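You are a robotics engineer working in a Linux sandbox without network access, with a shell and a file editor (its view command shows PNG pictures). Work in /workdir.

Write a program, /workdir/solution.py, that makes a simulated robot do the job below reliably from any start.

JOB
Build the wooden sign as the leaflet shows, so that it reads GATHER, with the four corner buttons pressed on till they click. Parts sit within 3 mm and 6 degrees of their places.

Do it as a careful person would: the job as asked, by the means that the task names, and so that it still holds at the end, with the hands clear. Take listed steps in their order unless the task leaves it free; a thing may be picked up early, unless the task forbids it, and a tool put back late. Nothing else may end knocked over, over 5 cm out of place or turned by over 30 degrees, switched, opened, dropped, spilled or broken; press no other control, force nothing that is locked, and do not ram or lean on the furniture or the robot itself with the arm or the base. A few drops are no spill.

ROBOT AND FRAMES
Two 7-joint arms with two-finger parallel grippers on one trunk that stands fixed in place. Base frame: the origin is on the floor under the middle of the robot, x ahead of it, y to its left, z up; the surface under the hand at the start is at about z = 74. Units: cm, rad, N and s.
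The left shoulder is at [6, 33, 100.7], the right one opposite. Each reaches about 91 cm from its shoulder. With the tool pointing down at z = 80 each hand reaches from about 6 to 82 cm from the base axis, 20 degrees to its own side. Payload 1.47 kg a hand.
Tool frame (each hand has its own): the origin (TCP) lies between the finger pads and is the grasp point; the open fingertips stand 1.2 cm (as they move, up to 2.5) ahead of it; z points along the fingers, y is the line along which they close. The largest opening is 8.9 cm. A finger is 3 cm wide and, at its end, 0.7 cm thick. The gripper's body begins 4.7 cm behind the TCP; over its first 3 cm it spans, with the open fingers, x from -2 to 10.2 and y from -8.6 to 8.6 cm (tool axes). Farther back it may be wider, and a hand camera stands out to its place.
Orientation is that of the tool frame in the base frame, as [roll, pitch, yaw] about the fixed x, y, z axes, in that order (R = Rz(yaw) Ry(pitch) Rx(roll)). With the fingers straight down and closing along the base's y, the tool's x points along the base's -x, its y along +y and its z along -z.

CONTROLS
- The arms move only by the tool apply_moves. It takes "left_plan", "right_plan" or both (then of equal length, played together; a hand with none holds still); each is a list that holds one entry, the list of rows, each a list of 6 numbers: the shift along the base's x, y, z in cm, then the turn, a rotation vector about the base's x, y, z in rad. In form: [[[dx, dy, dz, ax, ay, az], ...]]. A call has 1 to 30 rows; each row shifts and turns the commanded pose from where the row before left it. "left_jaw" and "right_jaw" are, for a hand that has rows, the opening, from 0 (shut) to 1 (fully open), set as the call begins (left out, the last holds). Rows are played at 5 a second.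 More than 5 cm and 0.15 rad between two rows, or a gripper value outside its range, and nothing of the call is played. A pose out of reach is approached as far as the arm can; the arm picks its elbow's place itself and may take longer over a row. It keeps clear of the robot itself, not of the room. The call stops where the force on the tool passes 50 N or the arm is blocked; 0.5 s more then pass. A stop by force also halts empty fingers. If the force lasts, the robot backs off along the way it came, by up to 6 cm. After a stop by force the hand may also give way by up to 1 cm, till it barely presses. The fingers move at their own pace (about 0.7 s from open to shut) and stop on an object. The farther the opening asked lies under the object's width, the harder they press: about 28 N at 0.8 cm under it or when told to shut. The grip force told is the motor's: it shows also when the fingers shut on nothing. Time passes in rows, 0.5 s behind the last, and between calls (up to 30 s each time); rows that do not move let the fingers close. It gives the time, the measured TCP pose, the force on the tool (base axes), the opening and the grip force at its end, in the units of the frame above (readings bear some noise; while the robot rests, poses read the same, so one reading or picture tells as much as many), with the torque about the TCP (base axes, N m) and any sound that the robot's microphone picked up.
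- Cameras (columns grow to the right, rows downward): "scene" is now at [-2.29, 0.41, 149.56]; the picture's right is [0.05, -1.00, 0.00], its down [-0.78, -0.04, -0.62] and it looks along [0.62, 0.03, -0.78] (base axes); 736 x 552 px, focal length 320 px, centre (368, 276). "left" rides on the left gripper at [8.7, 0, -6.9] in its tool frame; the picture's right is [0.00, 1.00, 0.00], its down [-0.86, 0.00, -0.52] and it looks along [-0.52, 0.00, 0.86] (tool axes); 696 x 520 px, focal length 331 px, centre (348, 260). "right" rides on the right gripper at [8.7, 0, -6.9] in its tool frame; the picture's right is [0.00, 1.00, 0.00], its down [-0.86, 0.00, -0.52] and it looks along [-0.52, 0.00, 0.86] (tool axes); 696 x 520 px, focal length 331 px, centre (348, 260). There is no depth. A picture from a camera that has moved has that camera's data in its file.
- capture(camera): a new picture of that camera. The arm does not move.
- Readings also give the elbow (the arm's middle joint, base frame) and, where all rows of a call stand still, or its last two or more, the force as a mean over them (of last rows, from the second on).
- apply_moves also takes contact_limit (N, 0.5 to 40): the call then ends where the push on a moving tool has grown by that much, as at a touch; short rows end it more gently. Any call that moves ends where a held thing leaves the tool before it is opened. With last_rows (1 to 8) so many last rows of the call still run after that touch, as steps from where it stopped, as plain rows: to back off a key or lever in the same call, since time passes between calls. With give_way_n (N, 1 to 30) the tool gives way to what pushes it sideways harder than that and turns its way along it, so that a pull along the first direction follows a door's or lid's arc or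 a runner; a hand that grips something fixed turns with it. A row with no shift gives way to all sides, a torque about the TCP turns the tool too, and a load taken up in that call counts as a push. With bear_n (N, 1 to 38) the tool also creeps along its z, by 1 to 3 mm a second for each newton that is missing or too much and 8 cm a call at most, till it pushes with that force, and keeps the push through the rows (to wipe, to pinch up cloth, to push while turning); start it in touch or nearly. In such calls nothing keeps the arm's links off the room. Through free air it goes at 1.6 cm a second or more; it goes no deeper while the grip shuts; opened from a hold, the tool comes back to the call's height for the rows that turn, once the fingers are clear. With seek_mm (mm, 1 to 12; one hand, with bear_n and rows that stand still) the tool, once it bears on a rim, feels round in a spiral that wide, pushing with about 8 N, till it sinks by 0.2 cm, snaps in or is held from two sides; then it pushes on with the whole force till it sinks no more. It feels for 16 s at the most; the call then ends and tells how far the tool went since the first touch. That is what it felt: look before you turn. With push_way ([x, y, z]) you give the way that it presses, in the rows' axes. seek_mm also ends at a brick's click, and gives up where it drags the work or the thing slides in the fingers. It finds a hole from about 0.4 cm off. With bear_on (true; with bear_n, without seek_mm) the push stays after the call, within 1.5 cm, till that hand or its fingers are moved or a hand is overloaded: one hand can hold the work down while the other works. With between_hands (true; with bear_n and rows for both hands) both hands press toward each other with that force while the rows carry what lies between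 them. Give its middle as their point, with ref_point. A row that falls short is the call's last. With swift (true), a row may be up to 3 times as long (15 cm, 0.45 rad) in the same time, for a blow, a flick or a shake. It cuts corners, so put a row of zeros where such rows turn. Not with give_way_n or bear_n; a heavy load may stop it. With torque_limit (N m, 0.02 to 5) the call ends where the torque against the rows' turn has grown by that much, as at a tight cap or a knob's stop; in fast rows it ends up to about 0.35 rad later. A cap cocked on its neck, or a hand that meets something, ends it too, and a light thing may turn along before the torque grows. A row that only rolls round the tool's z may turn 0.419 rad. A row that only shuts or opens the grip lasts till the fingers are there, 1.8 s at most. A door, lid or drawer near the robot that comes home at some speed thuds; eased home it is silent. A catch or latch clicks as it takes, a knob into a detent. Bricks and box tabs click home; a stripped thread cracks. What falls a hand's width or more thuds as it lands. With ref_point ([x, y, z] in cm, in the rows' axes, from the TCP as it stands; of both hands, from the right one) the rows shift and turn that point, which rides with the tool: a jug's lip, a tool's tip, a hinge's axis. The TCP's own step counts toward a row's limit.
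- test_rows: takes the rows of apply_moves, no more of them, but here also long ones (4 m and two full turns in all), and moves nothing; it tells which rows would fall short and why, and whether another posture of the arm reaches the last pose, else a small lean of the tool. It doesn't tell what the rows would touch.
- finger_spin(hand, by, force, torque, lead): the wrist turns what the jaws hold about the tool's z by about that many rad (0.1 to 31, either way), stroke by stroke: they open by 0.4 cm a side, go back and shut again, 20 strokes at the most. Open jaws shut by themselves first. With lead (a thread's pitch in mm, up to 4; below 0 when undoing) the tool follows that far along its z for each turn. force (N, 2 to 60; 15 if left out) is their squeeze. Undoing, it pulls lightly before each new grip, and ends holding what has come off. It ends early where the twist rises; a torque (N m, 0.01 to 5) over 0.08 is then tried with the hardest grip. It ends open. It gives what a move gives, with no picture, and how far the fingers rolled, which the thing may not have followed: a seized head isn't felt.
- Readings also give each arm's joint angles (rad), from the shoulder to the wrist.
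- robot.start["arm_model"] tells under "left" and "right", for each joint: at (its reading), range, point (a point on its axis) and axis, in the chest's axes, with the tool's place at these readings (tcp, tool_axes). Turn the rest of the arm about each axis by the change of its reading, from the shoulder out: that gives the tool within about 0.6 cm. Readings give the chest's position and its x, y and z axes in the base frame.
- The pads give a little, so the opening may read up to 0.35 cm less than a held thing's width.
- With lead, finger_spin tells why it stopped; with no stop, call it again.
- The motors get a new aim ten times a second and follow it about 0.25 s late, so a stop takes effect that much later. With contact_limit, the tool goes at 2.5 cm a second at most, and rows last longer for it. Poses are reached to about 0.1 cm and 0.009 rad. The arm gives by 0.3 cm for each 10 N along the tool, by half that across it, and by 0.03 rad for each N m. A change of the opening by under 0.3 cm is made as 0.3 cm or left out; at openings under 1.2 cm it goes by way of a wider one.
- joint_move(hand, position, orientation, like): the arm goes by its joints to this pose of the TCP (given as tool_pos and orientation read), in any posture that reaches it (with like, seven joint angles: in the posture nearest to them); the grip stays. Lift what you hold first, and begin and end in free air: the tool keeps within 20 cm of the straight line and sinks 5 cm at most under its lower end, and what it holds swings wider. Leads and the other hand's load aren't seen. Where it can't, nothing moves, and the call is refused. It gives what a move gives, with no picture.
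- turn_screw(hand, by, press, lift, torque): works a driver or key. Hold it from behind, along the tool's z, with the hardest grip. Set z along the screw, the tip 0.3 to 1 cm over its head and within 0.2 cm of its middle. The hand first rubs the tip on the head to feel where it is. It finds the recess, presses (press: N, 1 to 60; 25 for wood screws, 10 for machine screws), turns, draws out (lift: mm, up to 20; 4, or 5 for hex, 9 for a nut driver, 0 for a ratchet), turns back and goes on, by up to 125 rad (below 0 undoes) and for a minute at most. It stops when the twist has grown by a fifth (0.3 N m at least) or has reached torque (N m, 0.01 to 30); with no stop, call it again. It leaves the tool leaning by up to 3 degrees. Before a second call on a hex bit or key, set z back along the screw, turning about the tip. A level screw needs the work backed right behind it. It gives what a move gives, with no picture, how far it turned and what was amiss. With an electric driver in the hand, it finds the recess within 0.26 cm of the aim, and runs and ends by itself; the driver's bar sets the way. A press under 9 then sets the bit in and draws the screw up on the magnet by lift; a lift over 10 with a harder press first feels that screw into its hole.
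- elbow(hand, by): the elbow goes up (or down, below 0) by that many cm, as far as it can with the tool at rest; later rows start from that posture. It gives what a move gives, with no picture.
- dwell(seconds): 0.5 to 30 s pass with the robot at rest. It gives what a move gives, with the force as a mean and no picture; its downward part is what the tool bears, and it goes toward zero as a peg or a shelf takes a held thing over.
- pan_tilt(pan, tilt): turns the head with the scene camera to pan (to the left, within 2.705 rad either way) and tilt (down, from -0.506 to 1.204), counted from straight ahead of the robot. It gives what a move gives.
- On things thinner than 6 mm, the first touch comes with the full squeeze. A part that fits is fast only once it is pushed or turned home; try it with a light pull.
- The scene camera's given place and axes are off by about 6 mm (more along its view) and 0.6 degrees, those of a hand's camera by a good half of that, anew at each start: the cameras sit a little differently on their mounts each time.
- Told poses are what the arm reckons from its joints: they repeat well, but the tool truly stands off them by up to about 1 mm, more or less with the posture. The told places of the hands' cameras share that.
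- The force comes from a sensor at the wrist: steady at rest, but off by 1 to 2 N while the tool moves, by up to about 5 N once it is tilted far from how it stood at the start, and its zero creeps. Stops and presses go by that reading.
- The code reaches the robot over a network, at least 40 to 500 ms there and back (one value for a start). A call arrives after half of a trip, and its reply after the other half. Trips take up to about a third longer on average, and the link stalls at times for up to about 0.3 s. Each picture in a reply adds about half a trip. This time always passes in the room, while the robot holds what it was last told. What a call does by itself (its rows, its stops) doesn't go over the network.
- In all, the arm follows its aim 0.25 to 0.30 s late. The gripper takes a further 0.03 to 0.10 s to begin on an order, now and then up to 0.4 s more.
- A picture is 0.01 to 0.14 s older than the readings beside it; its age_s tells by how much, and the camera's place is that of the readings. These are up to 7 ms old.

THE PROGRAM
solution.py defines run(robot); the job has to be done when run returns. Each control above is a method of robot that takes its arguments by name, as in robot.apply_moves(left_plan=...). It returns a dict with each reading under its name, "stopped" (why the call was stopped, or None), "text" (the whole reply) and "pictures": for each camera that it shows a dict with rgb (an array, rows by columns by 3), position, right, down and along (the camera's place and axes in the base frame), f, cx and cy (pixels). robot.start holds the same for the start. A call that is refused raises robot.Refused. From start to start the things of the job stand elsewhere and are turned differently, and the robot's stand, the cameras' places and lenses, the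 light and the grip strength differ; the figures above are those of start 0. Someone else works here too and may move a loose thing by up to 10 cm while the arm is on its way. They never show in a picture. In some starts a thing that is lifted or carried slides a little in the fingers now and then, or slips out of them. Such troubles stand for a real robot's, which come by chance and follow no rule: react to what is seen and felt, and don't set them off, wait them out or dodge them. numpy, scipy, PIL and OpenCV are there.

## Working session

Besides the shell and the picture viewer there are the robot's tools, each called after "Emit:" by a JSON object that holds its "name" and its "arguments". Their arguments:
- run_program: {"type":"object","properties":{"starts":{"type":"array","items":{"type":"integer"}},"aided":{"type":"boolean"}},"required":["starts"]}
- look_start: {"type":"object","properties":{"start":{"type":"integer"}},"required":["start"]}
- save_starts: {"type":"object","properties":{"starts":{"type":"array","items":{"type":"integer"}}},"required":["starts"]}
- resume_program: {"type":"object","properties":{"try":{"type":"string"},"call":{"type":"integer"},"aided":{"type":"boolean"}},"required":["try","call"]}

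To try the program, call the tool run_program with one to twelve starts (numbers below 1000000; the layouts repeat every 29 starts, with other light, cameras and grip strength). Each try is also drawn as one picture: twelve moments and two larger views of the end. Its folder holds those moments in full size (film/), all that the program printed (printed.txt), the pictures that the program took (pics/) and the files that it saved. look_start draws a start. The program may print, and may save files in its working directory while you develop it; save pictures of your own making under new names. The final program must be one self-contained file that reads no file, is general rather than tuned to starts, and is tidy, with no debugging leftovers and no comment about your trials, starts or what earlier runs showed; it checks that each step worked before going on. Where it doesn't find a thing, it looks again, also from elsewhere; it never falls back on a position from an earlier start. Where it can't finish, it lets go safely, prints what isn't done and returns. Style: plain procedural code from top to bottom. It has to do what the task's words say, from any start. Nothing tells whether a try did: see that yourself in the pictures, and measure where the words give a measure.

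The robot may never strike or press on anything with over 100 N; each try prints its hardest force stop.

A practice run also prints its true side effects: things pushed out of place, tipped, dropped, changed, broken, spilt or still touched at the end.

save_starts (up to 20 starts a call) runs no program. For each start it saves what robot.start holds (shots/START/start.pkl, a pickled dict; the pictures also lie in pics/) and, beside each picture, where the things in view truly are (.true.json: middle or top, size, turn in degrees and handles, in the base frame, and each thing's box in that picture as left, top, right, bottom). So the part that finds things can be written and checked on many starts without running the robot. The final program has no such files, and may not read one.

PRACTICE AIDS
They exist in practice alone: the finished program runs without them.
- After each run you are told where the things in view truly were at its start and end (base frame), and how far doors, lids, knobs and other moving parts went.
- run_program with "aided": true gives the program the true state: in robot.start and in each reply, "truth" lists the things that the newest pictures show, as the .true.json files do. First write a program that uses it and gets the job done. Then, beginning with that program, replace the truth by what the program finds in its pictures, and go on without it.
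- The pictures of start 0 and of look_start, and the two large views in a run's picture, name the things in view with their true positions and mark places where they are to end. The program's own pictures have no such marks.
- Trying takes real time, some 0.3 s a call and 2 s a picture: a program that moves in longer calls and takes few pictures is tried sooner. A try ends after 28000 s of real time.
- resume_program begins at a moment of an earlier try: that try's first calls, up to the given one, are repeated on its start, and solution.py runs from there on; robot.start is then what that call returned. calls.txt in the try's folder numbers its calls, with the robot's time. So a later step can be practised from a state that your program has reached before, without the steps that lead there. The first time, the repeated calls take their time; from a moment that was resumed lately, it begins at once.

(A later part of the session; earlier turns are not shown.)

```bash
cd /workdir; sed -n 85,140p src/7_work.py; cut -c1-260 runs/012_start2/dbg.txt | head -150
```

```text
    if not search([look(hand)], part) if grip['askew'] else home_in([look(hand)], part, False) < 0.45:
        part['state'] = 'lost'
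    return True


def let_go(grip):
    set_jaw(grip['hand'], reading(grip['hand'], 'grip_width') + 0.8)


def tidy_up(grip):
    """After a mishap: frees the hand, setting down what it still holds, and looks the table over again."""
    hand, part = grip['hand'], grip['part']
    part['failures'] += 1
    for _ in range(4):
        if part['state'] == 'held' and holding(grip):
            spots, costs = free_spots(part, [hand], now['keep clear'])
            spots = np.vstack([spots, spots + (0, 0, np.pi)])
            costs = np.tile(costs, 2) + np.random.rand(len(spots))
            spots = [on_table(*spot) for spot in spots[np.argsort(costs)[:200]]]
            put_down(grip, next((T for T in spots if strain(hand, T @ grip['hold']) < 1), spots[0]))
    if part['state'] == 'held':
        part['state'] = 'lost'
    for each in HANDS:
        rest(each)
    take_stock(tour(OVERVIEW))


def park(part, hands):
    """Moves a loose part to a free place; tells whether it tried."""
    grip = plan_parking(part, hands, now['keep clear'])
    if grip is None:
        return False
    if pick_up(grip) and put_down(grip, grip['spot']):
        rest(grip['hand'])
    else:
        tidy_up(grip)
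    return True


# ---------------------------------------------------------------- bringing the backer within reach

def draw_backer(site):
    """Slides the backer to the site, pinching a corner post and the peg beside it."""
    backer, options = parts[0], []
    for x, y, heading in lattice((-15, 15), (-3.3, 3.3), (0, np.pi)):
        hold = pointing((x, y, 1.05 + fingertip(7.2)), heading)
        room = gap(apply(pose(backer) @ hold, hand_points(7.9)), backer)
        for hand in HANDS:
            effort = strain(hand, pose(backer) @ hold) + strain(hand, on_table(*site) @ hold)
            options.append((effort + 5 * max(0, 0.4 - room) + 0.1 * y, hand, hold))
    cost, hand, hold = min(options, key=lambda option: option[0])
    at = close_on(hand, backer, hold, 8.1) if cost < np.inf else None
    if at is not None:
        if abs(reading(hand, 'grip_width') - 7.1) < 0.4:
            goal = on_table(*site) @ inv(pose(backer)) @ tool(hand)
            travel(hand, raised(goal, (tool(hand) - goal)[2, 3]), pace=0.5, contact_limit=15)
   41 #19   play left 5 [-4.908 12.871 -5.022 -0.569  0.189  0.199] {} z 85.5 F [0.1, 0.0, -0.2] T [-0.02, 0.02, -0.02] w 8.87 stopped in row 7 (left hand): the arm was blocked (forearm on something outside); the commanded pose is now the measured one
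   41 #19   TRAVEL SHORT left [56.502 24.151 85.118] [ 0.108 -0.801  0.382] [ 0.036 -0.016 -0.014] [-0.838, 0.623, 0.906, 1.915, 0.197, 0.984, -1.934] stopped in row 7 (left hand): the arm was blocked (forearm on something outside); the commanded pose is now t
   84 #42 SURVEY [-0.    -0.001  1.    73.984] [array([-0.115, -0.614,  0.05 ,  0.004, -0.008,  0.005]), array([ 0.028, -0.025, -0.825, -0.001, -0.001,  0.   ])] []
   84 #42 SITE [59.    -2.    -1.571] [67.551 -4.241 -1.586] ['long rail']
   84 #42 PICK long rail right [53.644 -2.485  1.634] hold [0.    0.    2.998] tilt 0.00 askew False cost 0.0 0.0 open 3.2 [ 60.    -45.      0.262] None
  108 #44   home_in long rail v [16] 0.68 [53.612 -2.535  1.634]
  115 #48   play right 7 [ 0.  0. -2.  0.  0.  0.] {'contact_limit': 6} z 76.98 F [-0.1, -0.3, 0.4] T [0.07, -0.01, 0.0] w 3.19 None
  120 #51   picked long rail 2.01 [0.464, 0.476, 0.122, 1.808, -0.082, 0.864, -1.012]
  132 #55   play right 15 [ 0.   0.  -5.8  0.   0.   0. ] {'contact_limit': 5} z 77.35 F [0.0, -0.4, -0.3] T [0.08, -0.01, 0.01] w 2.01 None
  134 #56   play right 6 [ 0.   0.  -0.6  0.   0.   0. ] {'contact_limit': 4} z 76.98 F [0.1, -0.1, -0.2] T [0.05, 0.02, 0.0] w 2.01 stopped in row 7 (right hand): the force on the tool changed by as much as was asked; the commanded pose now lies on the row's 
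  141 #62   home_in long rail v [18] 0.67 [ 60.003 -44.967   0.255]
  141 #62   put_down long rail True
  149 #66   home_in backer v [19] 0.92 [67.569 -4.2   -1.587]
  158 #71 DRAWN [67.919 -4.103 -1.559]
  187 #91   home_in backer v [27, 23, 26] 0.08 [67.067 -4.058 -1.536]
  187 #91   search backer True [59.576 -4.289  1.586]
  193 #93   home_in backer v [29] 0.94 [59.666 -4.275 -1.557]
  201 #97   play left 17 [ 0.   0.  -4.8  0.   0.   0. ] {'contact_limit': 6} z 76.94 F [0.2, 0.6, 0.3] T [-0.1, 0.03, -0.01] w 8.09 None
  206 #100   play left 5 [-0.456  2.307  0.    -0.    -0.    -0.013] {'contact_limit': 15} z 76.95 F [-0.6, 0.5, 2.2] T [-0.07, 0.32, 0.01] w 7.19 None
  216 #105 DRAWN [59.027 -1.998 -1.57 ]
  244 #125 PICK white slat left [60.201 27.894 -0.001] hold [0.    0.    2.661] tilt 0.00 askew False cost 0.0 0.0 open 6.1 False 0
  247 #127   home_in white slat v [39] 0.97 [60.198 27.881 -0.001]
  254 #131   play left 7 [ 0.  0. -2.  0.  0.  0.] {'contact_limit': 6} z 76.69 F [0.2, 0.4, 0.0] T [-0.07, 0.03, -0.01] w 6.08 None
  259 #134   picked white slat 4.93 [0.089, 0.414, 0.007, 1.913, -0.01, 0.812, 0.103]
  270 #141   study True v [41, 42] err [-0.03  -0.133  5.318] [-0.3   0.48  0.18] inhand [ 0.047 -0.005  0.006] [-0.35  0.33 -0.05] agree 0.88 0.92 sign [ 58.993  -2.001 -89.812]
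  273 #144   study True v [43, 44] err [-0.016 -0.032  1.722] [ 0.28 -0.15  0.16] inhand [ 0.048 -0.004  0.007] [-0.3   0.32 -0.05] agree 0.86 0.91 sign [ 58.981  -1.973 -89.795]
  275 #147   study True v [45, 46] err [ 0.023 -0.003  1.208] [ 0.24 -0.15  0.15] inhand [ 0.047 -0.004  0.007] [-0.34  0.32 -0.05] agree 0.85 0.94 sign [ 58.977  -1.954 -89.801]
  279 #148   play left 8 [ 0.   0.  -0.8  0.   0.   0. ] {'contact_limit': 8} z 77.96 F [0.2, 0.5, -0.9] T [-0.07, 0.02, -0.03] w 4.93 None
  279 #150   study True v [47, 48] err [-0.004  0.002  0.403] [ 0.25 -0.13  0.12] inhand [ 0.048 -0.004  0.006] [-0.33  0.31 -0.05] agree 0.85 0.86 sign [ 58.984  -1.985 -89.787]
  282 #151   play left 6 [ 0.   0.  -0.5  0.   0.   0. ] {'contact_limit': 8} z 77.57 F [0.7, 0.3, 1.0] T [0.01, 0.08, -0.04] w 4.93 None
  282 #153   study True v [49, 50] err [-0.021  0.008  0.019] [0.26 0.09 0.13] inhand [ 0.047 -0.004  0.006] [-0.28  0.34 -0.05] agree 0.91 0.92 sign [ 58.994  -1.972 -89.783]
  291 #160   study True v [51, 52] err [-0.011 -0.008  0.007] [-0.13  0.06  0.16] inhand [-0.011 -0.008  0.007] [-0.13  0.06  0.16] agree 0.87 0.89 sign [ 58.989  -1.977 -89.807]
  291 #160   put_on white slat True
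  302 #165 PICK teal slat left [57.017 40.86  -0.128] hold [0.    0.    2.661] tilt 0.00 askew False cost 0.0 0.0 open 6.1 False 0.7
  305 #167   home_in teal slat v [53] 0.89 [57.03  40.851 -0.128]
  311 #171   play left 5 [ 0.   0.  -1.3  0.   0.   0. ] {'contact_limit': 6} z 76.7 F [0.1, 0.4, 0.1] T [-0.04, 0.01, -0.01] w 6.17 None
  316 #174   picked teal slat 4.93 [-0.003, 0.339, -0.159, 2.032, 0.08, 0.78, -0.337]
  327 #180   study True v [55, 56] err [0.059 0.019 5.275] [-0.08 -0.26 -0.27] inhand [ 0.075 -0.    -0.038] [ 0.07 -0.05 -0.12] agree 0.89 0.71 sign [ 58.975  -1.98  -89.786]
  330 #183   study True v [57, 58] err [-0.043  0.043  4.403] [-0.03 -0.27 -0.25] inhand [ 0.082 -0.001 -0.039] [ 0.11 -0.06 -0.11] agree 0.81 0.73 sign [ 58.978  -1.985 -89.783]
  332 #186   study True v [59, 60] err [-0.061  0.02   3.896] [ 0.04 -0.27 -0.29] inhand [ 0.071 -0.    -0.037] [ 0.18 -0.06 -0.11] agree 0.79 0.71 sign [ 58.978  -1.995 -89.741]
  334 #189   study True v [61, 62] err [0.033 0.01  3.877] [-0.11 -0.28 -0.29] inhand [ 0.068 -0.001 -0.038] [ 0.04 -0.07 -0.11] agree 0.81 0.73 sign [ 58.969  -1.984 -89.735]
  338 #190   play left 8 [ 0.   0.  -0.8  0.   0.   0. ] {'contact_limit': 8} z 80.72 F [0.5, 0.2, -0.7] T [-0.03, 0.03, 0.04] w 4.93 None
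  338 #192   study True v [63, 64] err [ 0.052 -0.013  3.123] [ 0.14 -0.3  -0.17] inhand [ 0.069  0.    -0.035] [ 0.3  -0.06 -0.1 ] agree 0.79 0.79 sign [ 58.987  -1.989 -89.784]
  341 #193   play left 9 [ 0.  0. -2.  0.  0.  0.] {'contact_limit': 8} z 78.86 F [0.4, 0.5, 2.4] T [-0.05, 0.12, 0.01] w 4.93 None
  344 #194   play left 6 [ 0.   0.  -0.5  0.   0.   0. ] {'contact_limit': 8} z 78.85 F [0.5, 0.5, 1.4] T [-0.07, 0.1, 0.07] w 4.93 stopped in row 7 (left hand): the force on the tool changed by as much as was asked; the commanded pose now lies on the row's li
  344 #196   study True v [65, 66] err [0.037 0.004 1.265] [ 0.65 -0.1  -0.15] inhand [ 0.065  0.001 -0.029] [ 0.37 -0.05 -0.1 ] agree 0.77 0.70 sign [ 58.977  -2.002 -89.824]
  344 #196   SINK FAILED teal slat
  348 #199   study True v [67, 68] err [ 0.042 -0.038  4.343] [ 0.46 -0.13 -0.07] inhand [ 0.077 -0.001 -0.039] [ 0.26 -0.06 -0.09] agree 0.79 0.70 sign [ 58.951  -1.979 -89.937]
  350 #202   study True v [69, 70] err [0.046 0.053 4.403] [-0.21 -0.13 -0.11] inhand [ 0.079 -0.001 -0.04 ] [ 0.09 -0.06 -0.1 ] agree 0.80 0.73 sign [ 58.965  -1.984 -89.904]
  352 #205   study True v [71, 72] err [0.039 0.027 3.921] [ 0.07 -0.1  -0.14] inhand [ 0.086  0.    -0.035] [ 0.36 -0.04 -0.1 ] agree 0.80 0.77 sign [ 58.949  -1.987 -89.881]
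  356 #206   play left 9 [ 0.   0.  -0.8  0.   0.   0. ] {'contact_limit': 8} z 80.72 F [0.6, 0.2, -0.8] T [-0.03, 0.05, 0.02] w 4.93 None
  356 #208   study True v [73, 74] err [0.024 0.017 3.13 ] [ 0.06 -0.15 -0.08] inhand [ 0.071  0.    -0.037] [ 0.37 -0.07 -0.09] agree 0.79 0.83 sign [ 58.954  -1.973 -89.88 ]
  360 #209   play left 9 [ 0.  0. -2.  0.  0.  0.] {'contact_limit': 8} z 78.89 F [0.5, 0.3, 2.7] T [-0.04, 0.13, 0.0] w 4.93 None
  362 #210   play left 6 [ 0.   0.  -0.5  0.   0.   0. ] {'contact_limit': 8} z 78.86 F [0.6, 0.2, 1.4] T [-0.04, 0.07, -0.01] w 4.93 stopped in row 8 (left hand): the force on the tool changed by as much as was asked; the commanded pose now lies on the row's 
  362 #212   study True v [75, 76] err [-0.015 -0.017  1.261] [ 0.41  0.05 -0.19] inhand [ 0.072  0.001 -0.031] [ 0.25 -0.08 -0.09] agree 0.77 0.74 sign [ 58.95   -1.989 -89.89 ]
  362 #212   SINK FAILED teal slat
  367 #215   study True v [77, 78] err [-0.028 -0.062  4.305] [ 0.23  0.06 -0.14] inhand [ 0.079 -0.001 -0.038] [ 0.11 -0.06 -0.09] agree 0.80 0.74 sign [ 58.936  -1.986 -89.955]
  369 #218   study True v [79, 80] err [-0.019  0.048  4.376] [ 0.36  0.05 -0.14] inhand [ 0.086 -0.    -0.039] [ 0.26 -0.06 -0.09] agree 0.81 0.70 sign [ 58.94  -1.99 -89.97]
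  371 #221   study True v [81, 82] err [-0.024  0.028  4.421] [-0.28  0.07 -0.16] inhand [ 0.082 -0.001 -0.038] [ 0.12 -0.06 -0.09] agree 0.83 0.76 sign [ 58.954  -1.985 -89.943]
  373 #224   study True v [83, 84] err [-0.021  0.023  3.907] [-0.26  0.07 -0.15] inhand [ 0.078 -0.001 -0.036] [ 0.11 -0.04 -0.09] agree 0.80 0.77 sign [ 58.946  -1.981 -89.951]
  377 #225   play left 9 [ 0.   0.  -0.8  0.   0.   0. ] {'contact_limit': 8} z 80.71 F [0.5, 0.1, -0.7] T [-0.01, 0.04, 0.02] w 4.93 None
  377 #227   study True v [85, 86] err [-0.012  0.012  3.092] [ 0.09  0.04 -0.11] inhand [ 0.081  0.001 -0.034] [ 0.46 -0.05 -0.09] agree 0.80 0.84 sign [ 58.934  -1.979 -89.945]
  381 #228   play left 8 [ 0.  0. -2.  0.  0.  0.] {'contact_limit': 8} z 78.91 F [-0.3, 0.9, 2.6] T [-0.03, 0.15, -0.04] w 4.93 None
  383 #229   play left 6 [ 0.   0.  -0.5  0.   0.   0. ] {'contact_limit': 8} z 78.88 F [-3.0, 2.6, 9.1] T [0.0, 0.39, -0.05] w 4.93 None
  383 #231   study True v [87, 88] err [-0.036 -0.024  1.261] [ 0.36  0.2  -0.18] inhand [ 0.061  0.002 -0.028] [ 0.37 -0.05 -0.1 ] agree 0.78 0.74 sign [ 58.936  -1.997 -89.991]
  383 #231   SINK FAILED teal slat
  387 #232   put_on teal slat False
  387 #232 TIDY teal slat held
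  401 #237   play left 15 [ 0.   0.  -5.8  0.   0.   0. ] {'contact_limit': 5} z 77.08 F [0.5, 0.4, -0.8] T [-0.04, 0.07, -0.01] w 4.93 None
  403 #238   play left 6 [ 0.   0.  -0.6  0.   0.   0. ] {'contact_limit': 4} z 76.73 F [1.0, 0.5, 1.2] T [-0.13, 0.31, -0.01] w 4.93 stopped in row 6 (left hand): the force on the tool changed by as much as was asked; the commanded pose now lies on the row's 
  410 #244   home_in teal slat v [89] 0.89 [62.145 31.958  0.132]
  410 #244   put_down teal slat True
  446 #268 PICK teal slat left [63.732 20.217  0.049] hold [2.    0.    2.661] tilt 0.00 askew False cost 0.2 0.0 open 6.1 False 0.7
  450 #270   home_in teal slat v [98] 0.88 [63.767 20.187  0.049]
  457 #274   play left 5 [ 0.   0.  -1.4  0.   0.   0. ] {'contact_limit': 6} z 76.71 F [0.4, 0.2, -0.1] T [-0.02, 0.05, -0.01] w 6.17 None
  462 #277   picked teal slat 4.93 [0.143, 0.621, 0.082, 1.581, -0.059, 0.941, 0.295]
  472 #283   study True v [100, 101] err [0.086 0.159 5.323] [-0.05 -0.29 -0.28] inhand [ 0.071  0.003 -0.03 ] [ 0.09  0.09 -0.16] agree 0.90 0.76 sign [ 58.868  -1.983 -90.031]
  474 #286   study True v [102, 103] err [-0.058 -0.083  4.437] [-0.16 -0.24 -0.27] inhand [ 0.055  0.004 -0.027] [-0.01  0.1  -0.16] agree 0.79 0.76 sign [ 58.882  -1.997 -90.04 ]
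  477 #289   study True v [104, 105] err [-0.063  0.01   4.427] [-0.16 -0.25 -0.25] inhand [ 0.047  0.003 -0.027] [-0.01  0.1  -0.16] agree 0.80 0.74 sign [ 58.889  -1.999 -90.053]
  479 #292   study True v [106, 107] err [0.047 0.007 4.494] [-0.16 -0.28 -0.23] inhand [ 0.051  0.003 -0.029] [-0.01  0.08 -0.16] agree 0.80 0.72 sign [ 58.884  -1.982 -90.075]
  481 #295   study True v [108, 109] err [0.046 0.016 4.329] [-0.21 -0.26 -0.24] inhand [ 0.057  0.003 -0.027] [-0.05  0.09 -0.15] agree 0.80 0.75 sign [ 58.888  -2.001 -90.053]
  483 #298   study True v [110, 111] err [0.054 0.029 3.941] [-0.08 -0.28 -0.24] inhand [ 0.04   0.004 -0.027] [ 0.06  0.09 -0.16] agree 0.80 0.77 sign [ 58.883  -1.985 -90.07 ]
  486 #301   study True v [112, 113] err [-0.062  0.024  3.926] [-0.17 -0.25 -0.23] inhand [ 0.031  0.003 -0.027] [-0.01  0.09 -0.15] agree 0.81 0.78 sign [ 58.871  -1.985 -90.061]
  488 #304   study True v [114, 115] err [0.027 0.041 3.96 ] [-0.23 -0.27 -0.23] inhand [ 0.035  0.003 -0.029] [-0.07  0.08 -0.15] agree 0.80 0.80 sign [ 58.859  -1.992 -90.057]
  490 #307   study True v [116, 117] err [0.027 0.042 3.841] [-0.05 -0.26 -0.24] inhand [ 0.039  0.003 -0.027] [ 0.11  0.09 -0.15] agree 0.81 0.78 sign [ 58.884  -1.999 -90.054]
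  494 #308   play left 8 [ 0.   0.  -0.7  0.   0.   0. ] {'contact_limit': 8} z 80.74 F [0.9, 0.2, -0.5] T [-0.02, 0.05, 0.07] w 4.93 None
  494 #310   study True v [118, 119] err [0.045 0.009 3.128] [ 0.04 -0.33 -0.1 ] inhand [ 0.05   0.003 -0.03 ] [ 0.21  0.05 -0.14] agree 0.79 0.82 sign [ 58.879  -1.993 -90.094]
  498 #311   play left 9 [ 0.  0. -2.  0.  0.  0.] {'contact_limit': 8} z 78.8 F [0.5, 0.5, -0.6] T [-0.04, 0.06, -0.01] w 4.93 None
  500 #312   play left 6 [ 0.   0.  -0.5  0.   0.   0. ] {'contact_limit': 8} z 78.31 F [0.6, 0.2, -0.7] T [0.0, 0.07, 0.01] w 4.93 None
  500 #314   study True v [120, 121] err [0.024 0.004 0.692] [ 0.17 -0.28 -0.14] inhand [ 0.028  0.003 -0.023] [ 0.35  0.07 -0.14] agree 0.78 0.74 sign [ 58.84   -2.    -90.129]
  508 #321   study True v [122, 123] err [-0.009  0.036  0.053] [ 0.31 -0.08  0.05] inhand [-0.009  0.036  0.053] [ 0.31 -0.08  0.05] agree 0.80 0.75 sign [ 58.859  -1.99  -90.173]
  508 #321   put_on teal slat True
  520 #326 PICK teal slat left [62.093 31.975  0.133] hold [1.    0.    2.661] tilt 0.00 askew False cost 0.1 0.0 open 6.1 False 0.7
  523 #328   home_in teal slat v [124] 0.89 [62.091 31.978  0.132]
  529 #332   play left 5 [ 0.   0.  -1.4  0.   0.   0. ] {'contact_limit': 6} z 76.6 F [0.5, 0.2, 0.3] T [-0.02, 0.06, 0.0] w 6.17 None
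  534 #335   picked teal slat 4.93 [0.038, 0.49, -0.026, 1.794, 0.019, 0.852, 0.134]
  546 #342   study True v [126, 127] err [ 0.007 -0.055  5.257] [-0.36  0.38 -0.12] inhand [ 0.007 -0.001 -0.016] [-0.38  0.32 -0.1 ] agree 0.88 0.85 sign [ 58.822  -1.981 -90.144]
  548 #345   study True v [128, 129] err [ 0.022 -0.03   4.495] [ 0.28 -0.13 -0.09] inhand [ 0.002 -0.001 -0.014] [-0.24  0.37 -0.09] agree 0.92 0.83 sign [ 58.817  -1.982 -90.152]
  550 #348   study True v [130, 131] err [ 0.016 -0.034  4.357] [ 0.16 -0.13 -0.1 ] inhand [ 0.002 -0.002 -0.012] [-0.37  0.37 -0.09] agree 0.92 0.83 sign [ 58.807  -1.999 -90.138]
  553 #351   study True v [132, 133] err [ 0.031 -0.007  3.899] [ 0.02 -0.17 -0.11] inhand [-0.001 -0.002 -0.015] [-0.51  0.34 -0.09] agree 0.92 0.82 sign [ 58.827  -1.993 -90.144]
  557 #352   play left 8 [ 0.   0.  -0.8  0.   0.   0. ] {'contact_limit': 8} z 80.57 F [0.5, 0.2, -0.4] T [-0.04, 0.08, 0.01] w 4.93 None
  557 #354   study True v [134, 135] err [0.03  0.009 3.08 ] [-0.01 -0.11 -0.07] inhand [ 0.005 -0.001 -0.013] [-0.52  0.38 -0.09] agree 0.87 0.78 sign [ 58.825  -1.998 -90.147]
  560 #355   play left 8 [ 0.  0. -2.  0.  0.  0.] {'contact_limit': 8} z 78.57 F [0.6, 0.1, -0.4] T [-0.01, 0.08, 0.0] w 4.93 None
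  563 #356   play left 6 [ 0.   0.  -0.5  0.   0.   0. ] {'contact_limit': 8} z 78.17 F [0.5, 0.1, 1.9] T [0.02, 0.02, 0.0] w 4.93 None
  563 #358   study True v [136, 137] err [0.052 0.01  0.677] [ 0.53 -0.11 -0.12] inhand [ 0.019  0.    -0.009] [-0.15  0.37 -0.1 ] agree 0.91 0.85 sign [ 58.806  -1.986 -90.148]
  571 #365   study True v [138, 139] err [ 0.024 -0.053  0.026] [-1.01  0.02 -0.06] inhand [ 0.024 -0.053  0.026] [-1.01  0.02 -0.06] agree 0.83 0.89 sign [ 58.826  -1.986 -90.166]
  571 #365   put_on teal slat True
  582 #370 PICK long rail right [47.441 -1.909  1.584] hold [0.    0.    2.998] tilt 0.00 askew False cost 0.0 0.0 open 3.2 False 0
  586 #372   home_in long rail v [140] 0.71 [47.383 -1.899  1.583]
  593 #376   play right 7 [ 0.  0. -2.  0.  0.  0.] {'contact_limit': 6} z 76.93 F [0.4, -0.4, 0.7] T [0.06, 0.06, -0.01] w 3.16 None
  598 #379   picked long rail 2.01 [0.515, 0.337, 0.14, 2.028, -0.066, 0.778, -0.892]
  610 #385   study True v [142, 143] err [ 0.002 -0.038  4.336] [ 0.28  0.13 -0.28] inhand [0.005 0.001 0.03 ] [-0.05  0.2  -0.14] agree 0.87 0.94 sign [ 58.847  -1.984 -90.248]
  613 #388   study True v [144, 145] err [ 0.049 -0.001  3.456] [ 0.31  0.06 -0.27] inhand [0.013 0.002 0.039] [-0.01  0.15 -0.14] agree 0.82 0.94 sign [ 58.84   -1.964 -90.251]
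  615 #391   study True v [146, 147] err [ 0.029 -0.041  3.338] [-0.37  0.1  -0.26] inhand [0.006 0.002 0.039] [ 0.02  0.18 -0.14] agree 0.83 0.95 sign [ 58.86   -1.969 -90.238]
  617 #394   study True v [148, 149] err [ 0.039 -0.029  3.427] [ 0.03  0.05 -0.25] inhand [0.014 0.    0.035] [-0.1   0.15 -0.14] agree 0.85 0.95 sign [ 58.85   -1.976 -90.239]
  620 #397   study True v [150, 151] err [0.031 0.005 2.977] [ 0.05  0.03 -0.27] inhand [0.01  0.    0.038] [-0.08  0.12 -0.14] agree 0.84 0.95 sign [ 58.846  -1.98  -90.228]
  622 #400   study True v [152, 153] err [0.045 0.001 2.851] [ 0.05  0.   -0.25] inhand [ 0.018 -0.     0.041] [-0.07  0.11 -0.14] agree 0.83 0.94 sign [ 58.838  -1.97  -90.239]
  626 #401   play right 8 [ 0.   0.  -0.8  0.   0.   0. ] {'contact_limit': 8} z 80.89 F [0.6, -0.6, -0.1] T [0.09, 0.04, 0.03] w 2.01 None
  626 #403   study True v [154, 155] err [ 0.05  -0.036  2.062] [ 0.06  0.04 -0.15] inhand [ 0.02  -0.     0.037] [-0.07  0.13 -0.11] agree 0.79 0.95 sign [ 58.85   -1.97  -90.237]
  629 #404   play right 7 [ 0.   0.  -1.7  0.   0.   0. ] {'contact_limit': 8} z 79.17 F [0.6, -0.5, -0.1] T [0.09, 0.06, 0.02] w 2.01 None
  632 #405   play right 6 [ 0.   0.  -0.5  0.   0.   0. ] {'contact_limit': 8} z 78.81 F [0.3, -0.6, 2.7] T [0.02, 0.11, 0.0] w 2.01 None
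  632 #407   study True v [156, 157] err [ 0.007 -0.024  0.025] [-0.08 -0.14 -0.15] inhand [0.016 0.    0.056] [-0.16  0.01 -0.12] agree 0.86 0.91 sign [ 58.848  -1.969 -90.265]
  641 #414   study True v [158, 159] err [-0.007 -0.008  0.006] [ 0.37  0.04 -0.17] inhand [-0.007 -0.008  0.006] [ 0.37  0.04 -0.17] agree 0.77 0.82 sign [ 58.849  -1.973 -90.247]
  641 #414   put_on long rail True
  652 #419 PICK long rail right [ 59.917 -44.964   0.257] hold [0.    0.    2.998] tilt 0.00 askew False cost 0.0 0.0 open 3.2 False 0
  655 #421   home_in long rail v [160] 0.68 [ 60.    -44.978   0.255]
  662 #425   play right 7 [ 0.  0. -2.  0.  0.  0.] {'contact_limit': 6} z 76.98 F [0.3, -0.4, 0.7] T [0.06, 0.03, -0.02] w 3.16 None
  666 #428   picked long rail 2.01 [-0.037, 0.445, -0.199, 1.864, 0.117, 0.845, -0.553]
  678 #435   study True v [162, 163] err [-0.042 -0.059  4.265] [-0.15 -0.11 -0.28] inhand [-0.039  0.005 -0.061] [-0.32 -0.05 -0.18] agree 0.84 0.75 sign [ 58.848  -2.002 -90.191]
  680 #438   study True v [164, 165] err [-0.043  0.056  3.388] [-0.12 -0.14 -0.32] inhand [-0.026  0.004 -0.058] [-0.32 -0.1  -0.18] agree 0.85 0.74 sign [ 58.831  -2.009 -90.179]
  682 #441   study True v [166, 167] err [-0.038 -0.049  3.38 ] [-0.08 -0.16  0.18] inhand [-0.02   0.007 -0.054] [-0.27 -0.1  -0.19] agree 0.87 0.76 sign [ 58.824  -2.001 -90.182]
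  685 #444   study True v [168, 169] err [-0.034 -0.048  2.887] [-0.1  -0.13  0.18] inhand [-0.02   0.005 -0.053] [-0.29 -0.06 -0.19] agree 0.83 0.73 sign [ 58.832  -2.007 -90.177]
  688 #445   play right 8 [ 0.   0.  -0.8  0.   0.   0. ] {'contact_limit': 8} z 80.97 F [-0.8, -0.3, -0.2] T [0.09, 0.0, -0.1] w 2.01 None
  688 #447   study True v [170, 171] err [-0.021 -0.021  2.099] [-0.36 -0.34 -0.03] inhand [-0.023  0.009 -0.064] [-0.14 -0.07 -0.26] agree 0.81 0.68 sign [ 58.881  -2.006 -90.014]
  692 #448   play right 7 [ 0.   0.  -1.7  0.   0.   0. ] {'contact_limit': 8} z 79.3 F [-0.2, -0.4, -0.1] T [0.08, 0.0, -0.04] w 2.01 None
  694 #449   play right 6 [ 0.   0.  -0.5  0.   0.   0. ] {'contact_limit': 8} z 78.9 F [-0.3, -0.8, 3.2] T [-0.04, 0.07, -0.14] w 2.01 None
  694 #451   study True v [172, 173] err [-0.007  0.016  0.03 ] [-0.25 -0.17  0.15] inhand [ 0.006  0.009 -0.05 ] [-0.03 -0.05 -0.27] agree 0.78 0.71 sign [ 58.925  -2.001 -89.941]
  703 #458   study True v [174, 175] err [-0.004  0.016  0.058] [ 0.21 -0.11  0.17] inhand [-0.004  0.016  0.058] [ 0.21 -0.11  0.17] agree 0.76 0.74 sign [ 58.915  -2.02  -89.96 ]
  703 #458   put_on long rail True
  714 #463 PICK short rail right [ 69.52  -24.309   3.049] hold [2.    0.    2.998] tilt 0.00 askew False cost 0.3 0.0 open 3.2 False 0
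  717 #465   home_in short rail v [176] 0.86 [ 69.588 -24.324   3.048]
  724 #469   play right 7 [ 0.  0. -2.  0.  0.  0.] {'contact_limit': 6} z 76.96 F [0.3, -0.4, 0.7] T [0.06, 0.04, 0.0] w 3.19 None
  729 #472   picked short rail 2.01 [0.099, 0.653, 0.054, 1.518, -0.033, 0.967, 0.248]
  735 #476   study True v [178] err [0.005 0.058 4.335] [ 0.21 -0.21 -0.31] inhand [-0.015 -0.002  0.038] [ 0.14 -0.05 -0.23] agree 0.90 0.00 sign [ 58.883  -2.019 -90.008]
  737 #478   study True v [179] err [-0.022  0.021  3.454] [ 0.25 -0.19  0.17] inhand [-0.014 -0.002  0.038] [ 0.18 -0.02 -0.24] agree 0.84 0.00 sign [ 58.894  -2.014 -90.01 ]
  739 #480   study True v [180] err [-0.036  0.005  2.864] [ 0.22 -0.18  0.23] inhand [-0.016 -0.002  0.041] [ 0.15 -0.02 -0.21] agree 0.85 0.00 sign [ 58.86   -2.029 -90.054]
  742 #481   play right 8 [ 0.   0.  -0.8  0.   0.   0. ] {'contact_limit': 8} z 80.93 F [0.4, -0.5, 0.1] T [0.08, 0.06, 0.0] w 2.01 None
  742 #482   study True v [181] err [-0.038  0.005  2.072] [ 0.26 -0.19  0.23] inhand [-0.016  0.     0.04 ] [ 0.19 -0.02 -0.19] agree 0.81 0.00 sign [ 58.854  -2.039 -90.032]
  745 #483   play right 7 [ 0.   0.  -1.7  0.   0.   0. ] {'contact_limit': 8} z 79.26 F [0.4, -0.5, 0.1] T [0.08, 0.07, 0.0] w 2.01 None
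  748 #484   play right 6 [ 0.   0.  -0.5  0.   0.   0. ] {'contact_limit': 8} z 78.9 F [-0.8, -1.3, 2.4] T [0.1, -0.06, -0.06] w 2.01 None
```

```bash
cd /workdir; cut -c1-230 runs/012_start2/dbg.txt | sed -n 151,215p; echo; cut -c1-230 runs/012_start47/dbg.txt | grep -v "study True" | head -70
```

```text
  748 #485   study True v [182] err [-0.044 -0.038  0.034] [ 0.12 -0.    0.1 ] inhand [-0.016 -0.005  0.03 ] [ 0.09 -0.05 -0.22] agree 0.77 0.62 sign [ 58.883  -2.007 -90.04 ]
  756 #491   study True v [183] err [-0.015 -0.011 -0.024] [ 0.22 -0.37  0.23] inhand [-0.015 -0.011 -0.024] [ 0.22 -0.37  0.23] agree 0.89 0.56 sign [ 58.876  -2.02  -90.109]
  756 #491   put_on short rail True
  763 #494 PICK short rail right [ 83.487 -38.991   2.694] hold [ 0.444 -0.     3.412] tilt 0.50 askew False cost 1.0 0.0 open 3.2 False 0
  767 #496   home_in short rail v [184] 0.89 [ 83.606 -39.031   2.695]
  774 #500   play right 7 [ 0.   0.  -2.1  0.   0.   0. ] {'contact_limit': 6} z 77.35 F [0.2, -0.7, 0.4] T [0.12, 0.04, 0.03] w 3.16 None
  778 #503   picked short rail 2.01 [0.037, 0.935, -0.12, 1.203, -0.215, 0.559, 0.59]
  784 #507   study True v [186] err [0.026 0.034 4.259] [-0.12  0.32  0.33] inhand [-0.014 -0.009 -0.081] [-0.03 -0.02  0.06] agree 0.84 0.00 sign [ 58.907  -1.998 -90.099]
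  786 #509   study True v [187] err [-0.063  0.034  3.43 ] [-0.15 -0.24  0.29] inhand [-0.011 -0.011 -0.064] [-0.02 -0.07  0.03] agree 0.85 0.00 sign [ 58.89   -1.978 -90.083]
  788 #511   study True v [188] err [0.039 0.029 3.433] [-0.16 -0.33  0.24] inhand [-0.011 -0.011 -0.065] [-0.03 -0.16  0.  ] agree 0.82 0.00 sign [ 58.899  -1.962 -90.058]
  790 #513   study True v [189] err [0.041 0.029 3.419] [-0.15 -0.46  0.21] inhand [-0.013 -0.013 -0.07 ] [-0.03 -0.29 -0.02] agree 0.86 0.00 sign [ 58.902  -1.961 -90.06 ]
  792 #515   study True v [190] err [0.02  0.039 3.416] [-0.14  0.52  0.32] inhand [-0.009 -0.01  -0.058] [-0.03 -0.11  0.02] agree 0.86 0.00 sign [ 58.917  -1.982 -90.067]
  794 #517   study True v [191] err [0.052 0.052 2.896] [-0.15 -0.35  0.25] inhand [-0.013 -0.013 -0.066] [-0.01 -0.46 -0.02] agree 0.85 0.00 sign [ 58.9    -1.978 -90.062]
  795 #519   study True v [192] err [0.027 0.049 2.917] [-0.14  0.14  0.27] inhand [-0.007 -0.015 -0.042] [-0.01 -0.49 -0.04] agree 0.85 0.00 sign [ 58.91   -1.979 -90.096]
  799 #520   play right 9 [ 0.   0.  -0.8  0.   0.   0. ] {'contact_limit': 8} z 81.36 F [0.4, -0.4, 0.1] T [0.06, 0.08, 0.02] w 2.01 None
  799 #521   study True v [193] err [0.033 0.117 2.132] [-0.17  0.33  0.32] inhand [-0.008 -0.012 -0.048] [-0.03 -0.3   0.01] agree 0.84 0.00 sign [ 58.91   -1.951 -90.1  ]
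  802 #522   play right 7 [ 0.   0.  -1.7  0.   0.   0. ] {'contact_limit': 8} z 79.8 F [1.6, -0.5, 2.6] T [0.05, 0.15, 0.03] w 2.01 None
  804 #523   play right 6 [ 0.   0.  -0.5  0.   0.   0. ] {'contact_limit': 8} z 79.78 F [0.9, -0.6, 1.7] T [0.07, 0.04, 0.04] w 2.01 stopped in row 7 (right hand): the force on the tool changed by as much as was asked; the comman
  804 #524   study True v [194] err [0.109 0.032 0.506] [-0.09 -2.17  0.22] inhand [ 0.077 -0.016 -0.077] [-0.01 -2.81 -0.12] agree 0.75 0.72 sign [ 58.908  -1.975 -90.094]
  804 #524   SINK FAILED short rail
  808 #526   study True v [195] err [0.057 0.048 3.343] [-0.12 -2.32  0.23] inhand [ 0.056 -0.009 -0.129] [-0.   -2.95 -0.11] agree 0.83 0.00 sign [ 58.885  -1.978 -90.127]
  809 #528   study True v [196] err [-0.029  0.032  3.395] [-0.02  0.35  0.15] inhand [ 0.059 -0.012 -0.118] [ 0.01 -2.81 -0.14] agree 0.80 0.00 sign [ 58.91   -1.971 -90.14 ]
  811 #530   study True v [197] err [-0.01   0.036  3.411] [-0.04 -0.33  0.19] inhand [ 0.058 -0.01  -0.11 ] [ 0.02 -2.97 -0.1 ] agree 0.84 0.00 sign [ 58.886  -1.962 -90.145]
  813 #532   study True v [198] err [-0.036  0.034  3.39 ] [-0.02  0.31  0.18] inhand [ 0.06  -0.012 -0.112] [ 0.01 -2.84 -0.13] agree 0.76 0.00 sign [ 58.897  -1.958 -90.129]
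  815 #534   study True v [199] err [-0.013  0.037  3.373] [-0.07 -0.14  0.19] inhand [ 0.056 -0.01  -0.124] [ 0.01 -2.81 -0.1 ] agree 0.84 0.00 sign [ 58.91   -1.967 -90.108]
  817 #536   study True v [200] err [0.01  0.043 2.848] [-0.05 -0.28  0.19] inhand [ 0.058 -0.01  -0.116] [ 0.   -2.91 -0.11] agree 0.80 0.00 sign [ 58.901  -1.956 -90.13 ]
  820 #537   play right 8 [ 0.   0.  -0.7  0.   0.   0. ] {'contact_limit': 8} z 81.43 F [0.5, -0.6, 0.2] T [0.09, 0.09, 0.04] w 2.01 None
  820 #538   study True v [201] err [0.009 0.037 2.182] [-0.04 -0.35  0.14] inhand [ 0.066 -0.013 -0.097] [ 0.01 -2.99 -0.15] agree 0.80 0.00 sign [ 58.894  -1.959 -90.107]
  823 #539   play right 8 [ 0.   0.  -1.8  0.   0.   0. ] {'contact_limit': 8} z 79.66 F [0.5, -0.8, 0.1] T [0.11, 0.08, 0.05] w 2.01 None
  826 #540   play right 6 [ 0.   0.  -0.5  0.   0.   0. ] {'contact_limit': 8} z 79.28 F [0.0, -0.7, 2.4] T [0.09, 0.0, 0.05] w 2.01 None
  826 #541   study True v [202] err [-0.037  0.031  0.044] [-0.04  0.61  0.2 ] inhand [ 0.042 -0.013 -0.08 ] [ 0.02 -2.23 -0.14] agree 0.84 0.71 sign [ 58.913  -1.981 -90.18 ]
  834 #547   study True v [203] err [-0.026  0.025  0.013] [-1.57 -0.28 -0.08] inhand [-0.026  0.025  0.013] [-1.57 -0.28 -0.08] agree 0.72 0.47 sign [ 58.878  -1.94  -89.995]
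  834 #547   put_on short rail True
  839 #549 PICK button right [ 48.931 -42.983   0.836] hold [0.    0.    2.998] tilt 0.00 askew False cost 0.0 0.0 open 3.2 False 0
  842 #551   home_in button v [204] 0.63 [ 48.941 -42.869   0.839]
  849 #555   play right 7 [ 0.  0. -2.  0.  0.  0.] {'contact_limit': 6} z 77.0 F [0.4, -0.5, 0.4] T [0.09, 0.05, 0.0] w 3.16 None
  854 #558   picked button 1.95 [0.185, 0.129, -0.408, 2.325, 0.073, 0.705, -0.824]
  859 #561   study True v [206] err [-0.117  0.054  2.684] [ 0.33  0.04 -0.33] inhand [-0.044 -0.016 -0.058] [ 0.23  0.11 -0.05] agree 0.45 0.48 sign [ 58.864  -2.011 -90.031]
  861 #563   study False v [207] err [-0.006  0.013  1.886] [-0.74 -0.23 -0.3 ] inhand [-0.015  0.016 -0.036] [-0.16  0.08  0.01] agree 0.39 0.55 sign [ 58.886  -2.046 -89.998]
  861 #563   put_on button False
  861 #563 TIDY button held
  869 #566   play right 15 [ 0.   0.  -5.9  0.   0.   0. ] {'contact_limit': 5} z 77.35 F [0.3, -0.5, 0.4] T [0.08, 0.03, 0.0] w 1.95 None
  872 #567   play right 6 [ 0.   0.  -0.6  0.   0.   0. ] {'contact_limit': 4} z 77.01 F [0.4, -0.6, 1.0] T [0.1, 0.05, -0.01] w 1.95 stopped in row 7 (right hand): the force on the tool changed by as much as was asked; the comman
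  878 #573   home_in button v [208] 0.63 [45.058 11.987 -1.698]
  878 #573   put_down button True
  916 #597 PICK button right [ 54.694 -41.27   -0.177] hold [0.    0.    2.998] tilt 0.00 askew False cost 0.0 0.0 open 3.2 False 0
  919 #599   home_in button v [217] 0.47 [ 54.719 -41.248   0.292]
  926 #603   play right 7 [ 0.  0. -2.  0.  0.  0.] {'contact_limit': 6} z 76.96 F [0.6, -0.4, 0.3] T [0.07, 0.07, 0.0] w 3.16 None
  931 #606   picked button 1.95 [-0.058, 0.267, -0.113, 2.122, 0.047, 0.752, -0.271]
  936 #609   study True v [219] err [-0.088  0.062  2.78 ] [-0.41  0.24  0.01] inhand [-0.057  0.013 -0.023] [-0.08 -0.08  0.02] agree 0.47 0.61 sign [ 58.879  -2.056 -90.006]
  938 #611   study False v [220] err [-0.011 -0.02   1.712] [ 0.21  0.51 -0.03] inhand [-0.069 -0.009 -0.065] [ 0.1   0.41 -0.02] agree 0.37 0.41 sign [ 58.902  -2.045 -90.002]
  938 #611   put_on button False
  938 #611 TIDY button held
  950 #614   play right 15 [ 0.   0.  -5.9  0.   0.   0. ] {'contact_limit': 5} z 77.31 F [0.2, -0.6, 0.6] T [0.09, 0.02, 0.0] w 1.95 None
  952 #615   play right 6 [ 0.   0.  -0.6  0.   0.   0. ] {'contact_limit': 4} z 76.94 F [-0.3, -1.1, 3.6] T [0.08, 0.04, 0.01] w 1.95 None
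  959 #621   home_in button v [221] 0.51 [45.045  6.032  1.246]
  959 #621   put_down button True
  995 #645   home_in backer v [228, 224, 229] 0.50 [58.878 -1.994 -1.574]
  995 #645 PICK button right [45.138 12.049 -1.311] hold [0.    0.    2.998] tilt 0.00 askew False cost 0.0 0.0 open 3.2 False 0
 1000 #647   home_in button v [230] 0.32 [45.098 11.984 -1.445]
 1000 #647 PICK FAILED button 8.83 [0.391, 0.555, 0.588, 1.578, -0.332, 1.11, 1.583]
 1000 #647 TIDY button loose
 1036 #671 PICK button left [45.116 12.037 -1.426] hold [0.    0.    2.998] tilt 0.00 askew False cost 0.0 0.0 open 3.2 False 0
 1041 #673   home_in button v [239] 0.64 [45.216 12.125 -1.624]
 1048 #677   play left 7 [ 0.  0. -2.  0.  0.  0.] {'contact_limit': 6} z 76.94 F [0.4, 0.0, 0.8] T [0.02, 0.03, 0.0] w 3.19 None

   42 #19   play left 5 [-4.718 12.911 -5.062 -0.564  0.192  0.197] {} z 85.3 F [-0.3, -0.1, 0.1] T [0.02, -0.03, 0.01] w 8.87 stopped in row 7 (left hand): the arm was blocked (forearm on something outside); the commanded pose is
   42 #19   TRAVEL SHORT left [56.502 24.151 85.118] [-0.022 -0.681  0.182] [ 0.026 -0.003 -0.01 ] [-0.883, 0.667, 0.955, 1.913, 0.148, 0.986, -1.899] stopped in row 7 (left hand): the arm was blocked (forearm on something outside
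   43 #21   play left 1 [0.  0.  0.7 0.  0.  0. ] {} z 85.71 F [0.3, -0.3, -0.1] T [0.02, 0.04, -0.05] w 8.87 stopped in row 3 (left hand): the arm was blocked; the commanded pose is now the measured one
   85 #42 SURVEY [ 0.     0.     1.    73.951] [array([ 0.255, -0.045,  0.132, -0.01 , -0.001, -0.001]), array([-0.437, -0.324, -0.05 ,  0.003,  0.004,  0.   ])] []
   85 #42 SITE [58.    -6.    -1.396] [66.211 -4.023 -1.571] ['long rail', 'button']
   85 #42 PICK long rail right [49.822 -2.855  1.549] hold [0.    0.    2.998] tilt 0.00 askew False cost 0.0 0.0 open 3.2 [ 59.    -37.      0.262] None
  109 #44   home_in long rail v [16] 0.68 [49.803 -2.833  1.549]
  116 #48   play right 7 [ 0.   0.  -2.1  0.   0.   0. ] {'contact_limit': 6} z 76.85 F [-0.2, -0.2, 0.3] T [0.03, -0.03, 0.01] w 3.16 None
  120 #51   picked long rail 2.01 [0.48, 0.379, 0.131, 1.962, -0.063, 0.806, -0.906]
  132 #55   play right 15 [ 0.   0.  -5.8  0.   0.   0. ] {'contact_limit': 5} z 77.25 F [0.0, 0.6, 0.1] T [-0.07, 0.01, 0.01] w 2.01 None
  134 #56   play right 6 [ 0.   0.  -0.6  0.   0.   0. ] {'contact_limit': 4} z 76.89 F [-0.3, 0.4, 0.3] T [-0.02, -0.1, 0.02] w 2.01 stopped in row 8 (right hand): the force on the tool changed by as much as was asked; the comman
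  141 #62   home_in long rail v [18] 0.72 [ 58.967 -37.028   0.261]
  141 #62   put_down long rail True
  146 #64 PICK button right [53.761 -7.612  0.486] hold [0.    0.    2.998] tilt 0.00 askew False cost 0.0 0.0 open 3.2 [ 46.    -31.      1.178] None
  149 #66   home_in button v [19] 0.26 [53.775 -7.627  0.531]
  149 #66 PICK FAILED button 8.87 [0.298, 0.304, 0.211, 1.859, -0.08, 0.983, 0.056]
  149 #66 TIDY button loose
  185 #90 PICK button right [53.757 -7.623  0.476] hold [0.    0.    2.998] tilt 0.00 askew False cost 0.0 0.0 open 3.2 [ 48.    -32.      0.654] None
  189 #92   home_in button v [28] 0.36 [53.807 -7.612 -0.311]
  189 #92 PICK FAILED button 8.87 [0.29, 0.302, 0.22, 1.866, -0.086, 0.976, 0.072]
  189 #92 TIDY button loose
  226 #116 PICK button right [53.741 -7.642 -0.11 ] hold [0.    0.    2.998] tilt 0.00 askew False cost 0.0 0.0 open 3.2 [ 49.    -31.      0.262] None
  230 #118   home_in button v [37] 0.40 [53.933 -7.544  0.005]
  230 #118 PICK FAILED button 8.87 [0.222, 0.309, 0.295, 1.861, -0.11, 0.988, 0.679]
  230 #118 TIDY button loose
  267 #142 PICK button right [53.778 -7.634  0.053] hold [0.    0.    2.998] tilt 0.00 askew False cost 0.0 0.0 open 3.2 [ 49.    -32.     -0.262] None
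  271 #144   home_in button v [46] 0.25 [53.782 -7.668  0.292]
  271 #144 PICK FAILED button 8.87 [0.222, 0.309, 0.295, 1.862, -0.106, 0.981, 0.517]
  271 #144 TIDY button loose
  307 #168 PICK button right [53.761 -7.633  0.232] hold [0.    0.    2.998] tilt 0.00 askew False cost 0.0 0.0 open 3.2 [ 49.    -32.      0.131] None
  312 #170   home_in button v [55] 0.34 [53.76  -7.575  0.323]
  312 #170 PICK FAILED button 8.87 [0.257, 0.311, 0.258, 1.855, -0.099, 0.99, 0.326]
  312 #170 TIDY button loose
  348 #194 PICK button right [ 62.442 -24.495   0.951] hold [0.    0.    2.998] tilt 0.00 askew False cost 0.0 0.0 open 3.2 [ 62.    -29.      0.131] None
  352 #196   home_in button v [64] 0.57 [ 62.423 -24.537   1.548]
  360 #200   play right 7 [ 0.  0. -2.  0.  0.  0.] {'contact_limit': 6} z 76.86 F [0.3, 0.5, 0.0] T [-0.06, 0.04, 0.01] w 3.16 None
  364 #203   picked button 1.96 [0.138, 0.49, 0.016, 1.784, -0.016, 0.874, -1.239]
  375 #207   play right 15 [ 0.   0.  -5.8  0.   0.   0. ] {'contact_limit': 5} z 77.19 F [-0.2, 0.0, -0.1] T [0.02, -0.04, 0.02] w 1.96 None
  378 #208   play right 6 [ 0.   0.  -0.6  0.   0.   0. ] {'contact_limit': 4} z 76.88 F [-0.9, 0.2, 3.4] T [-0.05, 0.1, 0.01] w 1.96 None
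  385 #214   home_in button v [66] 0.46 [ 62.044 -29.018   0.364]
  385 #214   put_down button True
  389 #216 PICK button right [53.751 -7.635  0.515] hold [0.    0.    2.998] tilt 0.00 askew False cost 0.0 0.0 open 3.2 [ 49.    -32.      0.262] None
  393 #218   home_in button v [67] 0.16 [53.775 -7.63   0.453]
  393 #218 PICK FAILED button 8.87 [0.302, 0.302, 0.208, 1.862, -0.079, 0.981, 0.03]
  393 #218 TIDY button loose
  429 #242 PICK button right [53.752 -7.631  0.138] hold [0.    0.    2.998] tilt 0.00 askew False cost 0.0 0.0 open 3.2 [ 49.    -31.      0.131] None
  433 #244   home_in button v [76] 0.40 [53.766 -7.502  0.12 ]
  433 #244 PICK FAILED button 8.87 [0.237, 0.307, 0.279, 1.862, -0.108, 0.984, 0.426]
  433 #244 TIDY button loose
  469 #268 PICK button right [53.768 -7.637  0.046] hold [0.    0.    2.998] tilt 0.00 askew False cost 0.0 0.0 open 3.2 [ 50.    -33.      0.524] None
  474 #270   home_in button v [85] 0.24 [53.748 -7.647  0.318]
  474 #270 PICK FAILED button 8.87 [0.229, 0.314, 0.29, 1.855, -0.108, 0.984, 0.524]
  474 #270 TIDY button loose
  510 #294 PICK button right [53.751 -7.641  0.64 ] hold [0.    0.    2.998] tilt 0.00 askew False cost 0.0 0.0 open 3.2 [ 46.    -31.      1.178] None
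  514 #296   home_in button v [94] 0.32 [53.757 -7.622  0.97 ]
  514 #296 PICK FAILED button 8.87 [0.319, 0.305, 0.187, 1.855, -0.072, 0.988, -0.096]
  514 #296 TIDY button loose
  550 #320 PICK button right [53.752 -7.631  1.078] hold [0.    0.    2.998] tilt 0.00 askew False cost 0.0 0.0 open 3.2 [ 48.    -32.      0.785] None
  555 #322   home_in button v [103] 0.62 [53.728 -7.648  1.076]
  564 #326   play right 7 [ 0.   0.  -2.1  0.   0.   0. ] {'contact_limit': 6} z 76.88 F [0.3, 0.3, -0.2] T [-0.02, 0.04, 0.03] w 3.16 None
  568 #329   picked button 2.01 [0.154, 0.424, 0.365, 1.925, -0.202, 0.827, -1.686]
  578 #332   play right 15 [ 0.   0.  -5.7  0.   0.   0. ] {'contact_limit': 5} z 77.38 F [-0.1, 0.0, -0.3] T [0.0, -0.02, 0.03] w 2.01 None
  580 #333   play right 6 [ 0.   0.  -0.6  0.   0.   0. ] {'contact_limit': 4} z 76.88 F [-0.6, 0.1, 2.8] T [-0.01, 0.04, 0.02] w 2.01 None
  588 #339   home_in button v [105] 0.65 [ 47.981 -32.091   0.63 ]
  588 #339   put_down button True
  596 #343   home_in backer v [106] 0.88 [66.171 -3.965 -1.573]
  605 #347   play left 16 [ 0.   0.  -4.8  0.   0.   0. ] {'contact_limit': 6} z 76.89 F [0.1, -0.3, -0.1] T [0.04, 0.01, -0.01] w 8.07 None
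  614 #350   play left 23 [-10.767  -2.811   0.     -0.     -0.      0.176] {'contact_limit': 15} z 76.88 F [1.0, 0.1, 0.1] T [-0.03, -0.13, 0.18] w 7.21 None
  623 #355 DRAWN [57.949 -6.054 -1.396]
  653 #375 PICK white slat left [61.547 33.112  0.049] hold [0.    0.    2.661] tilt 0.00 askew False cost 0.0 0.0 open 6.1 False 0
```

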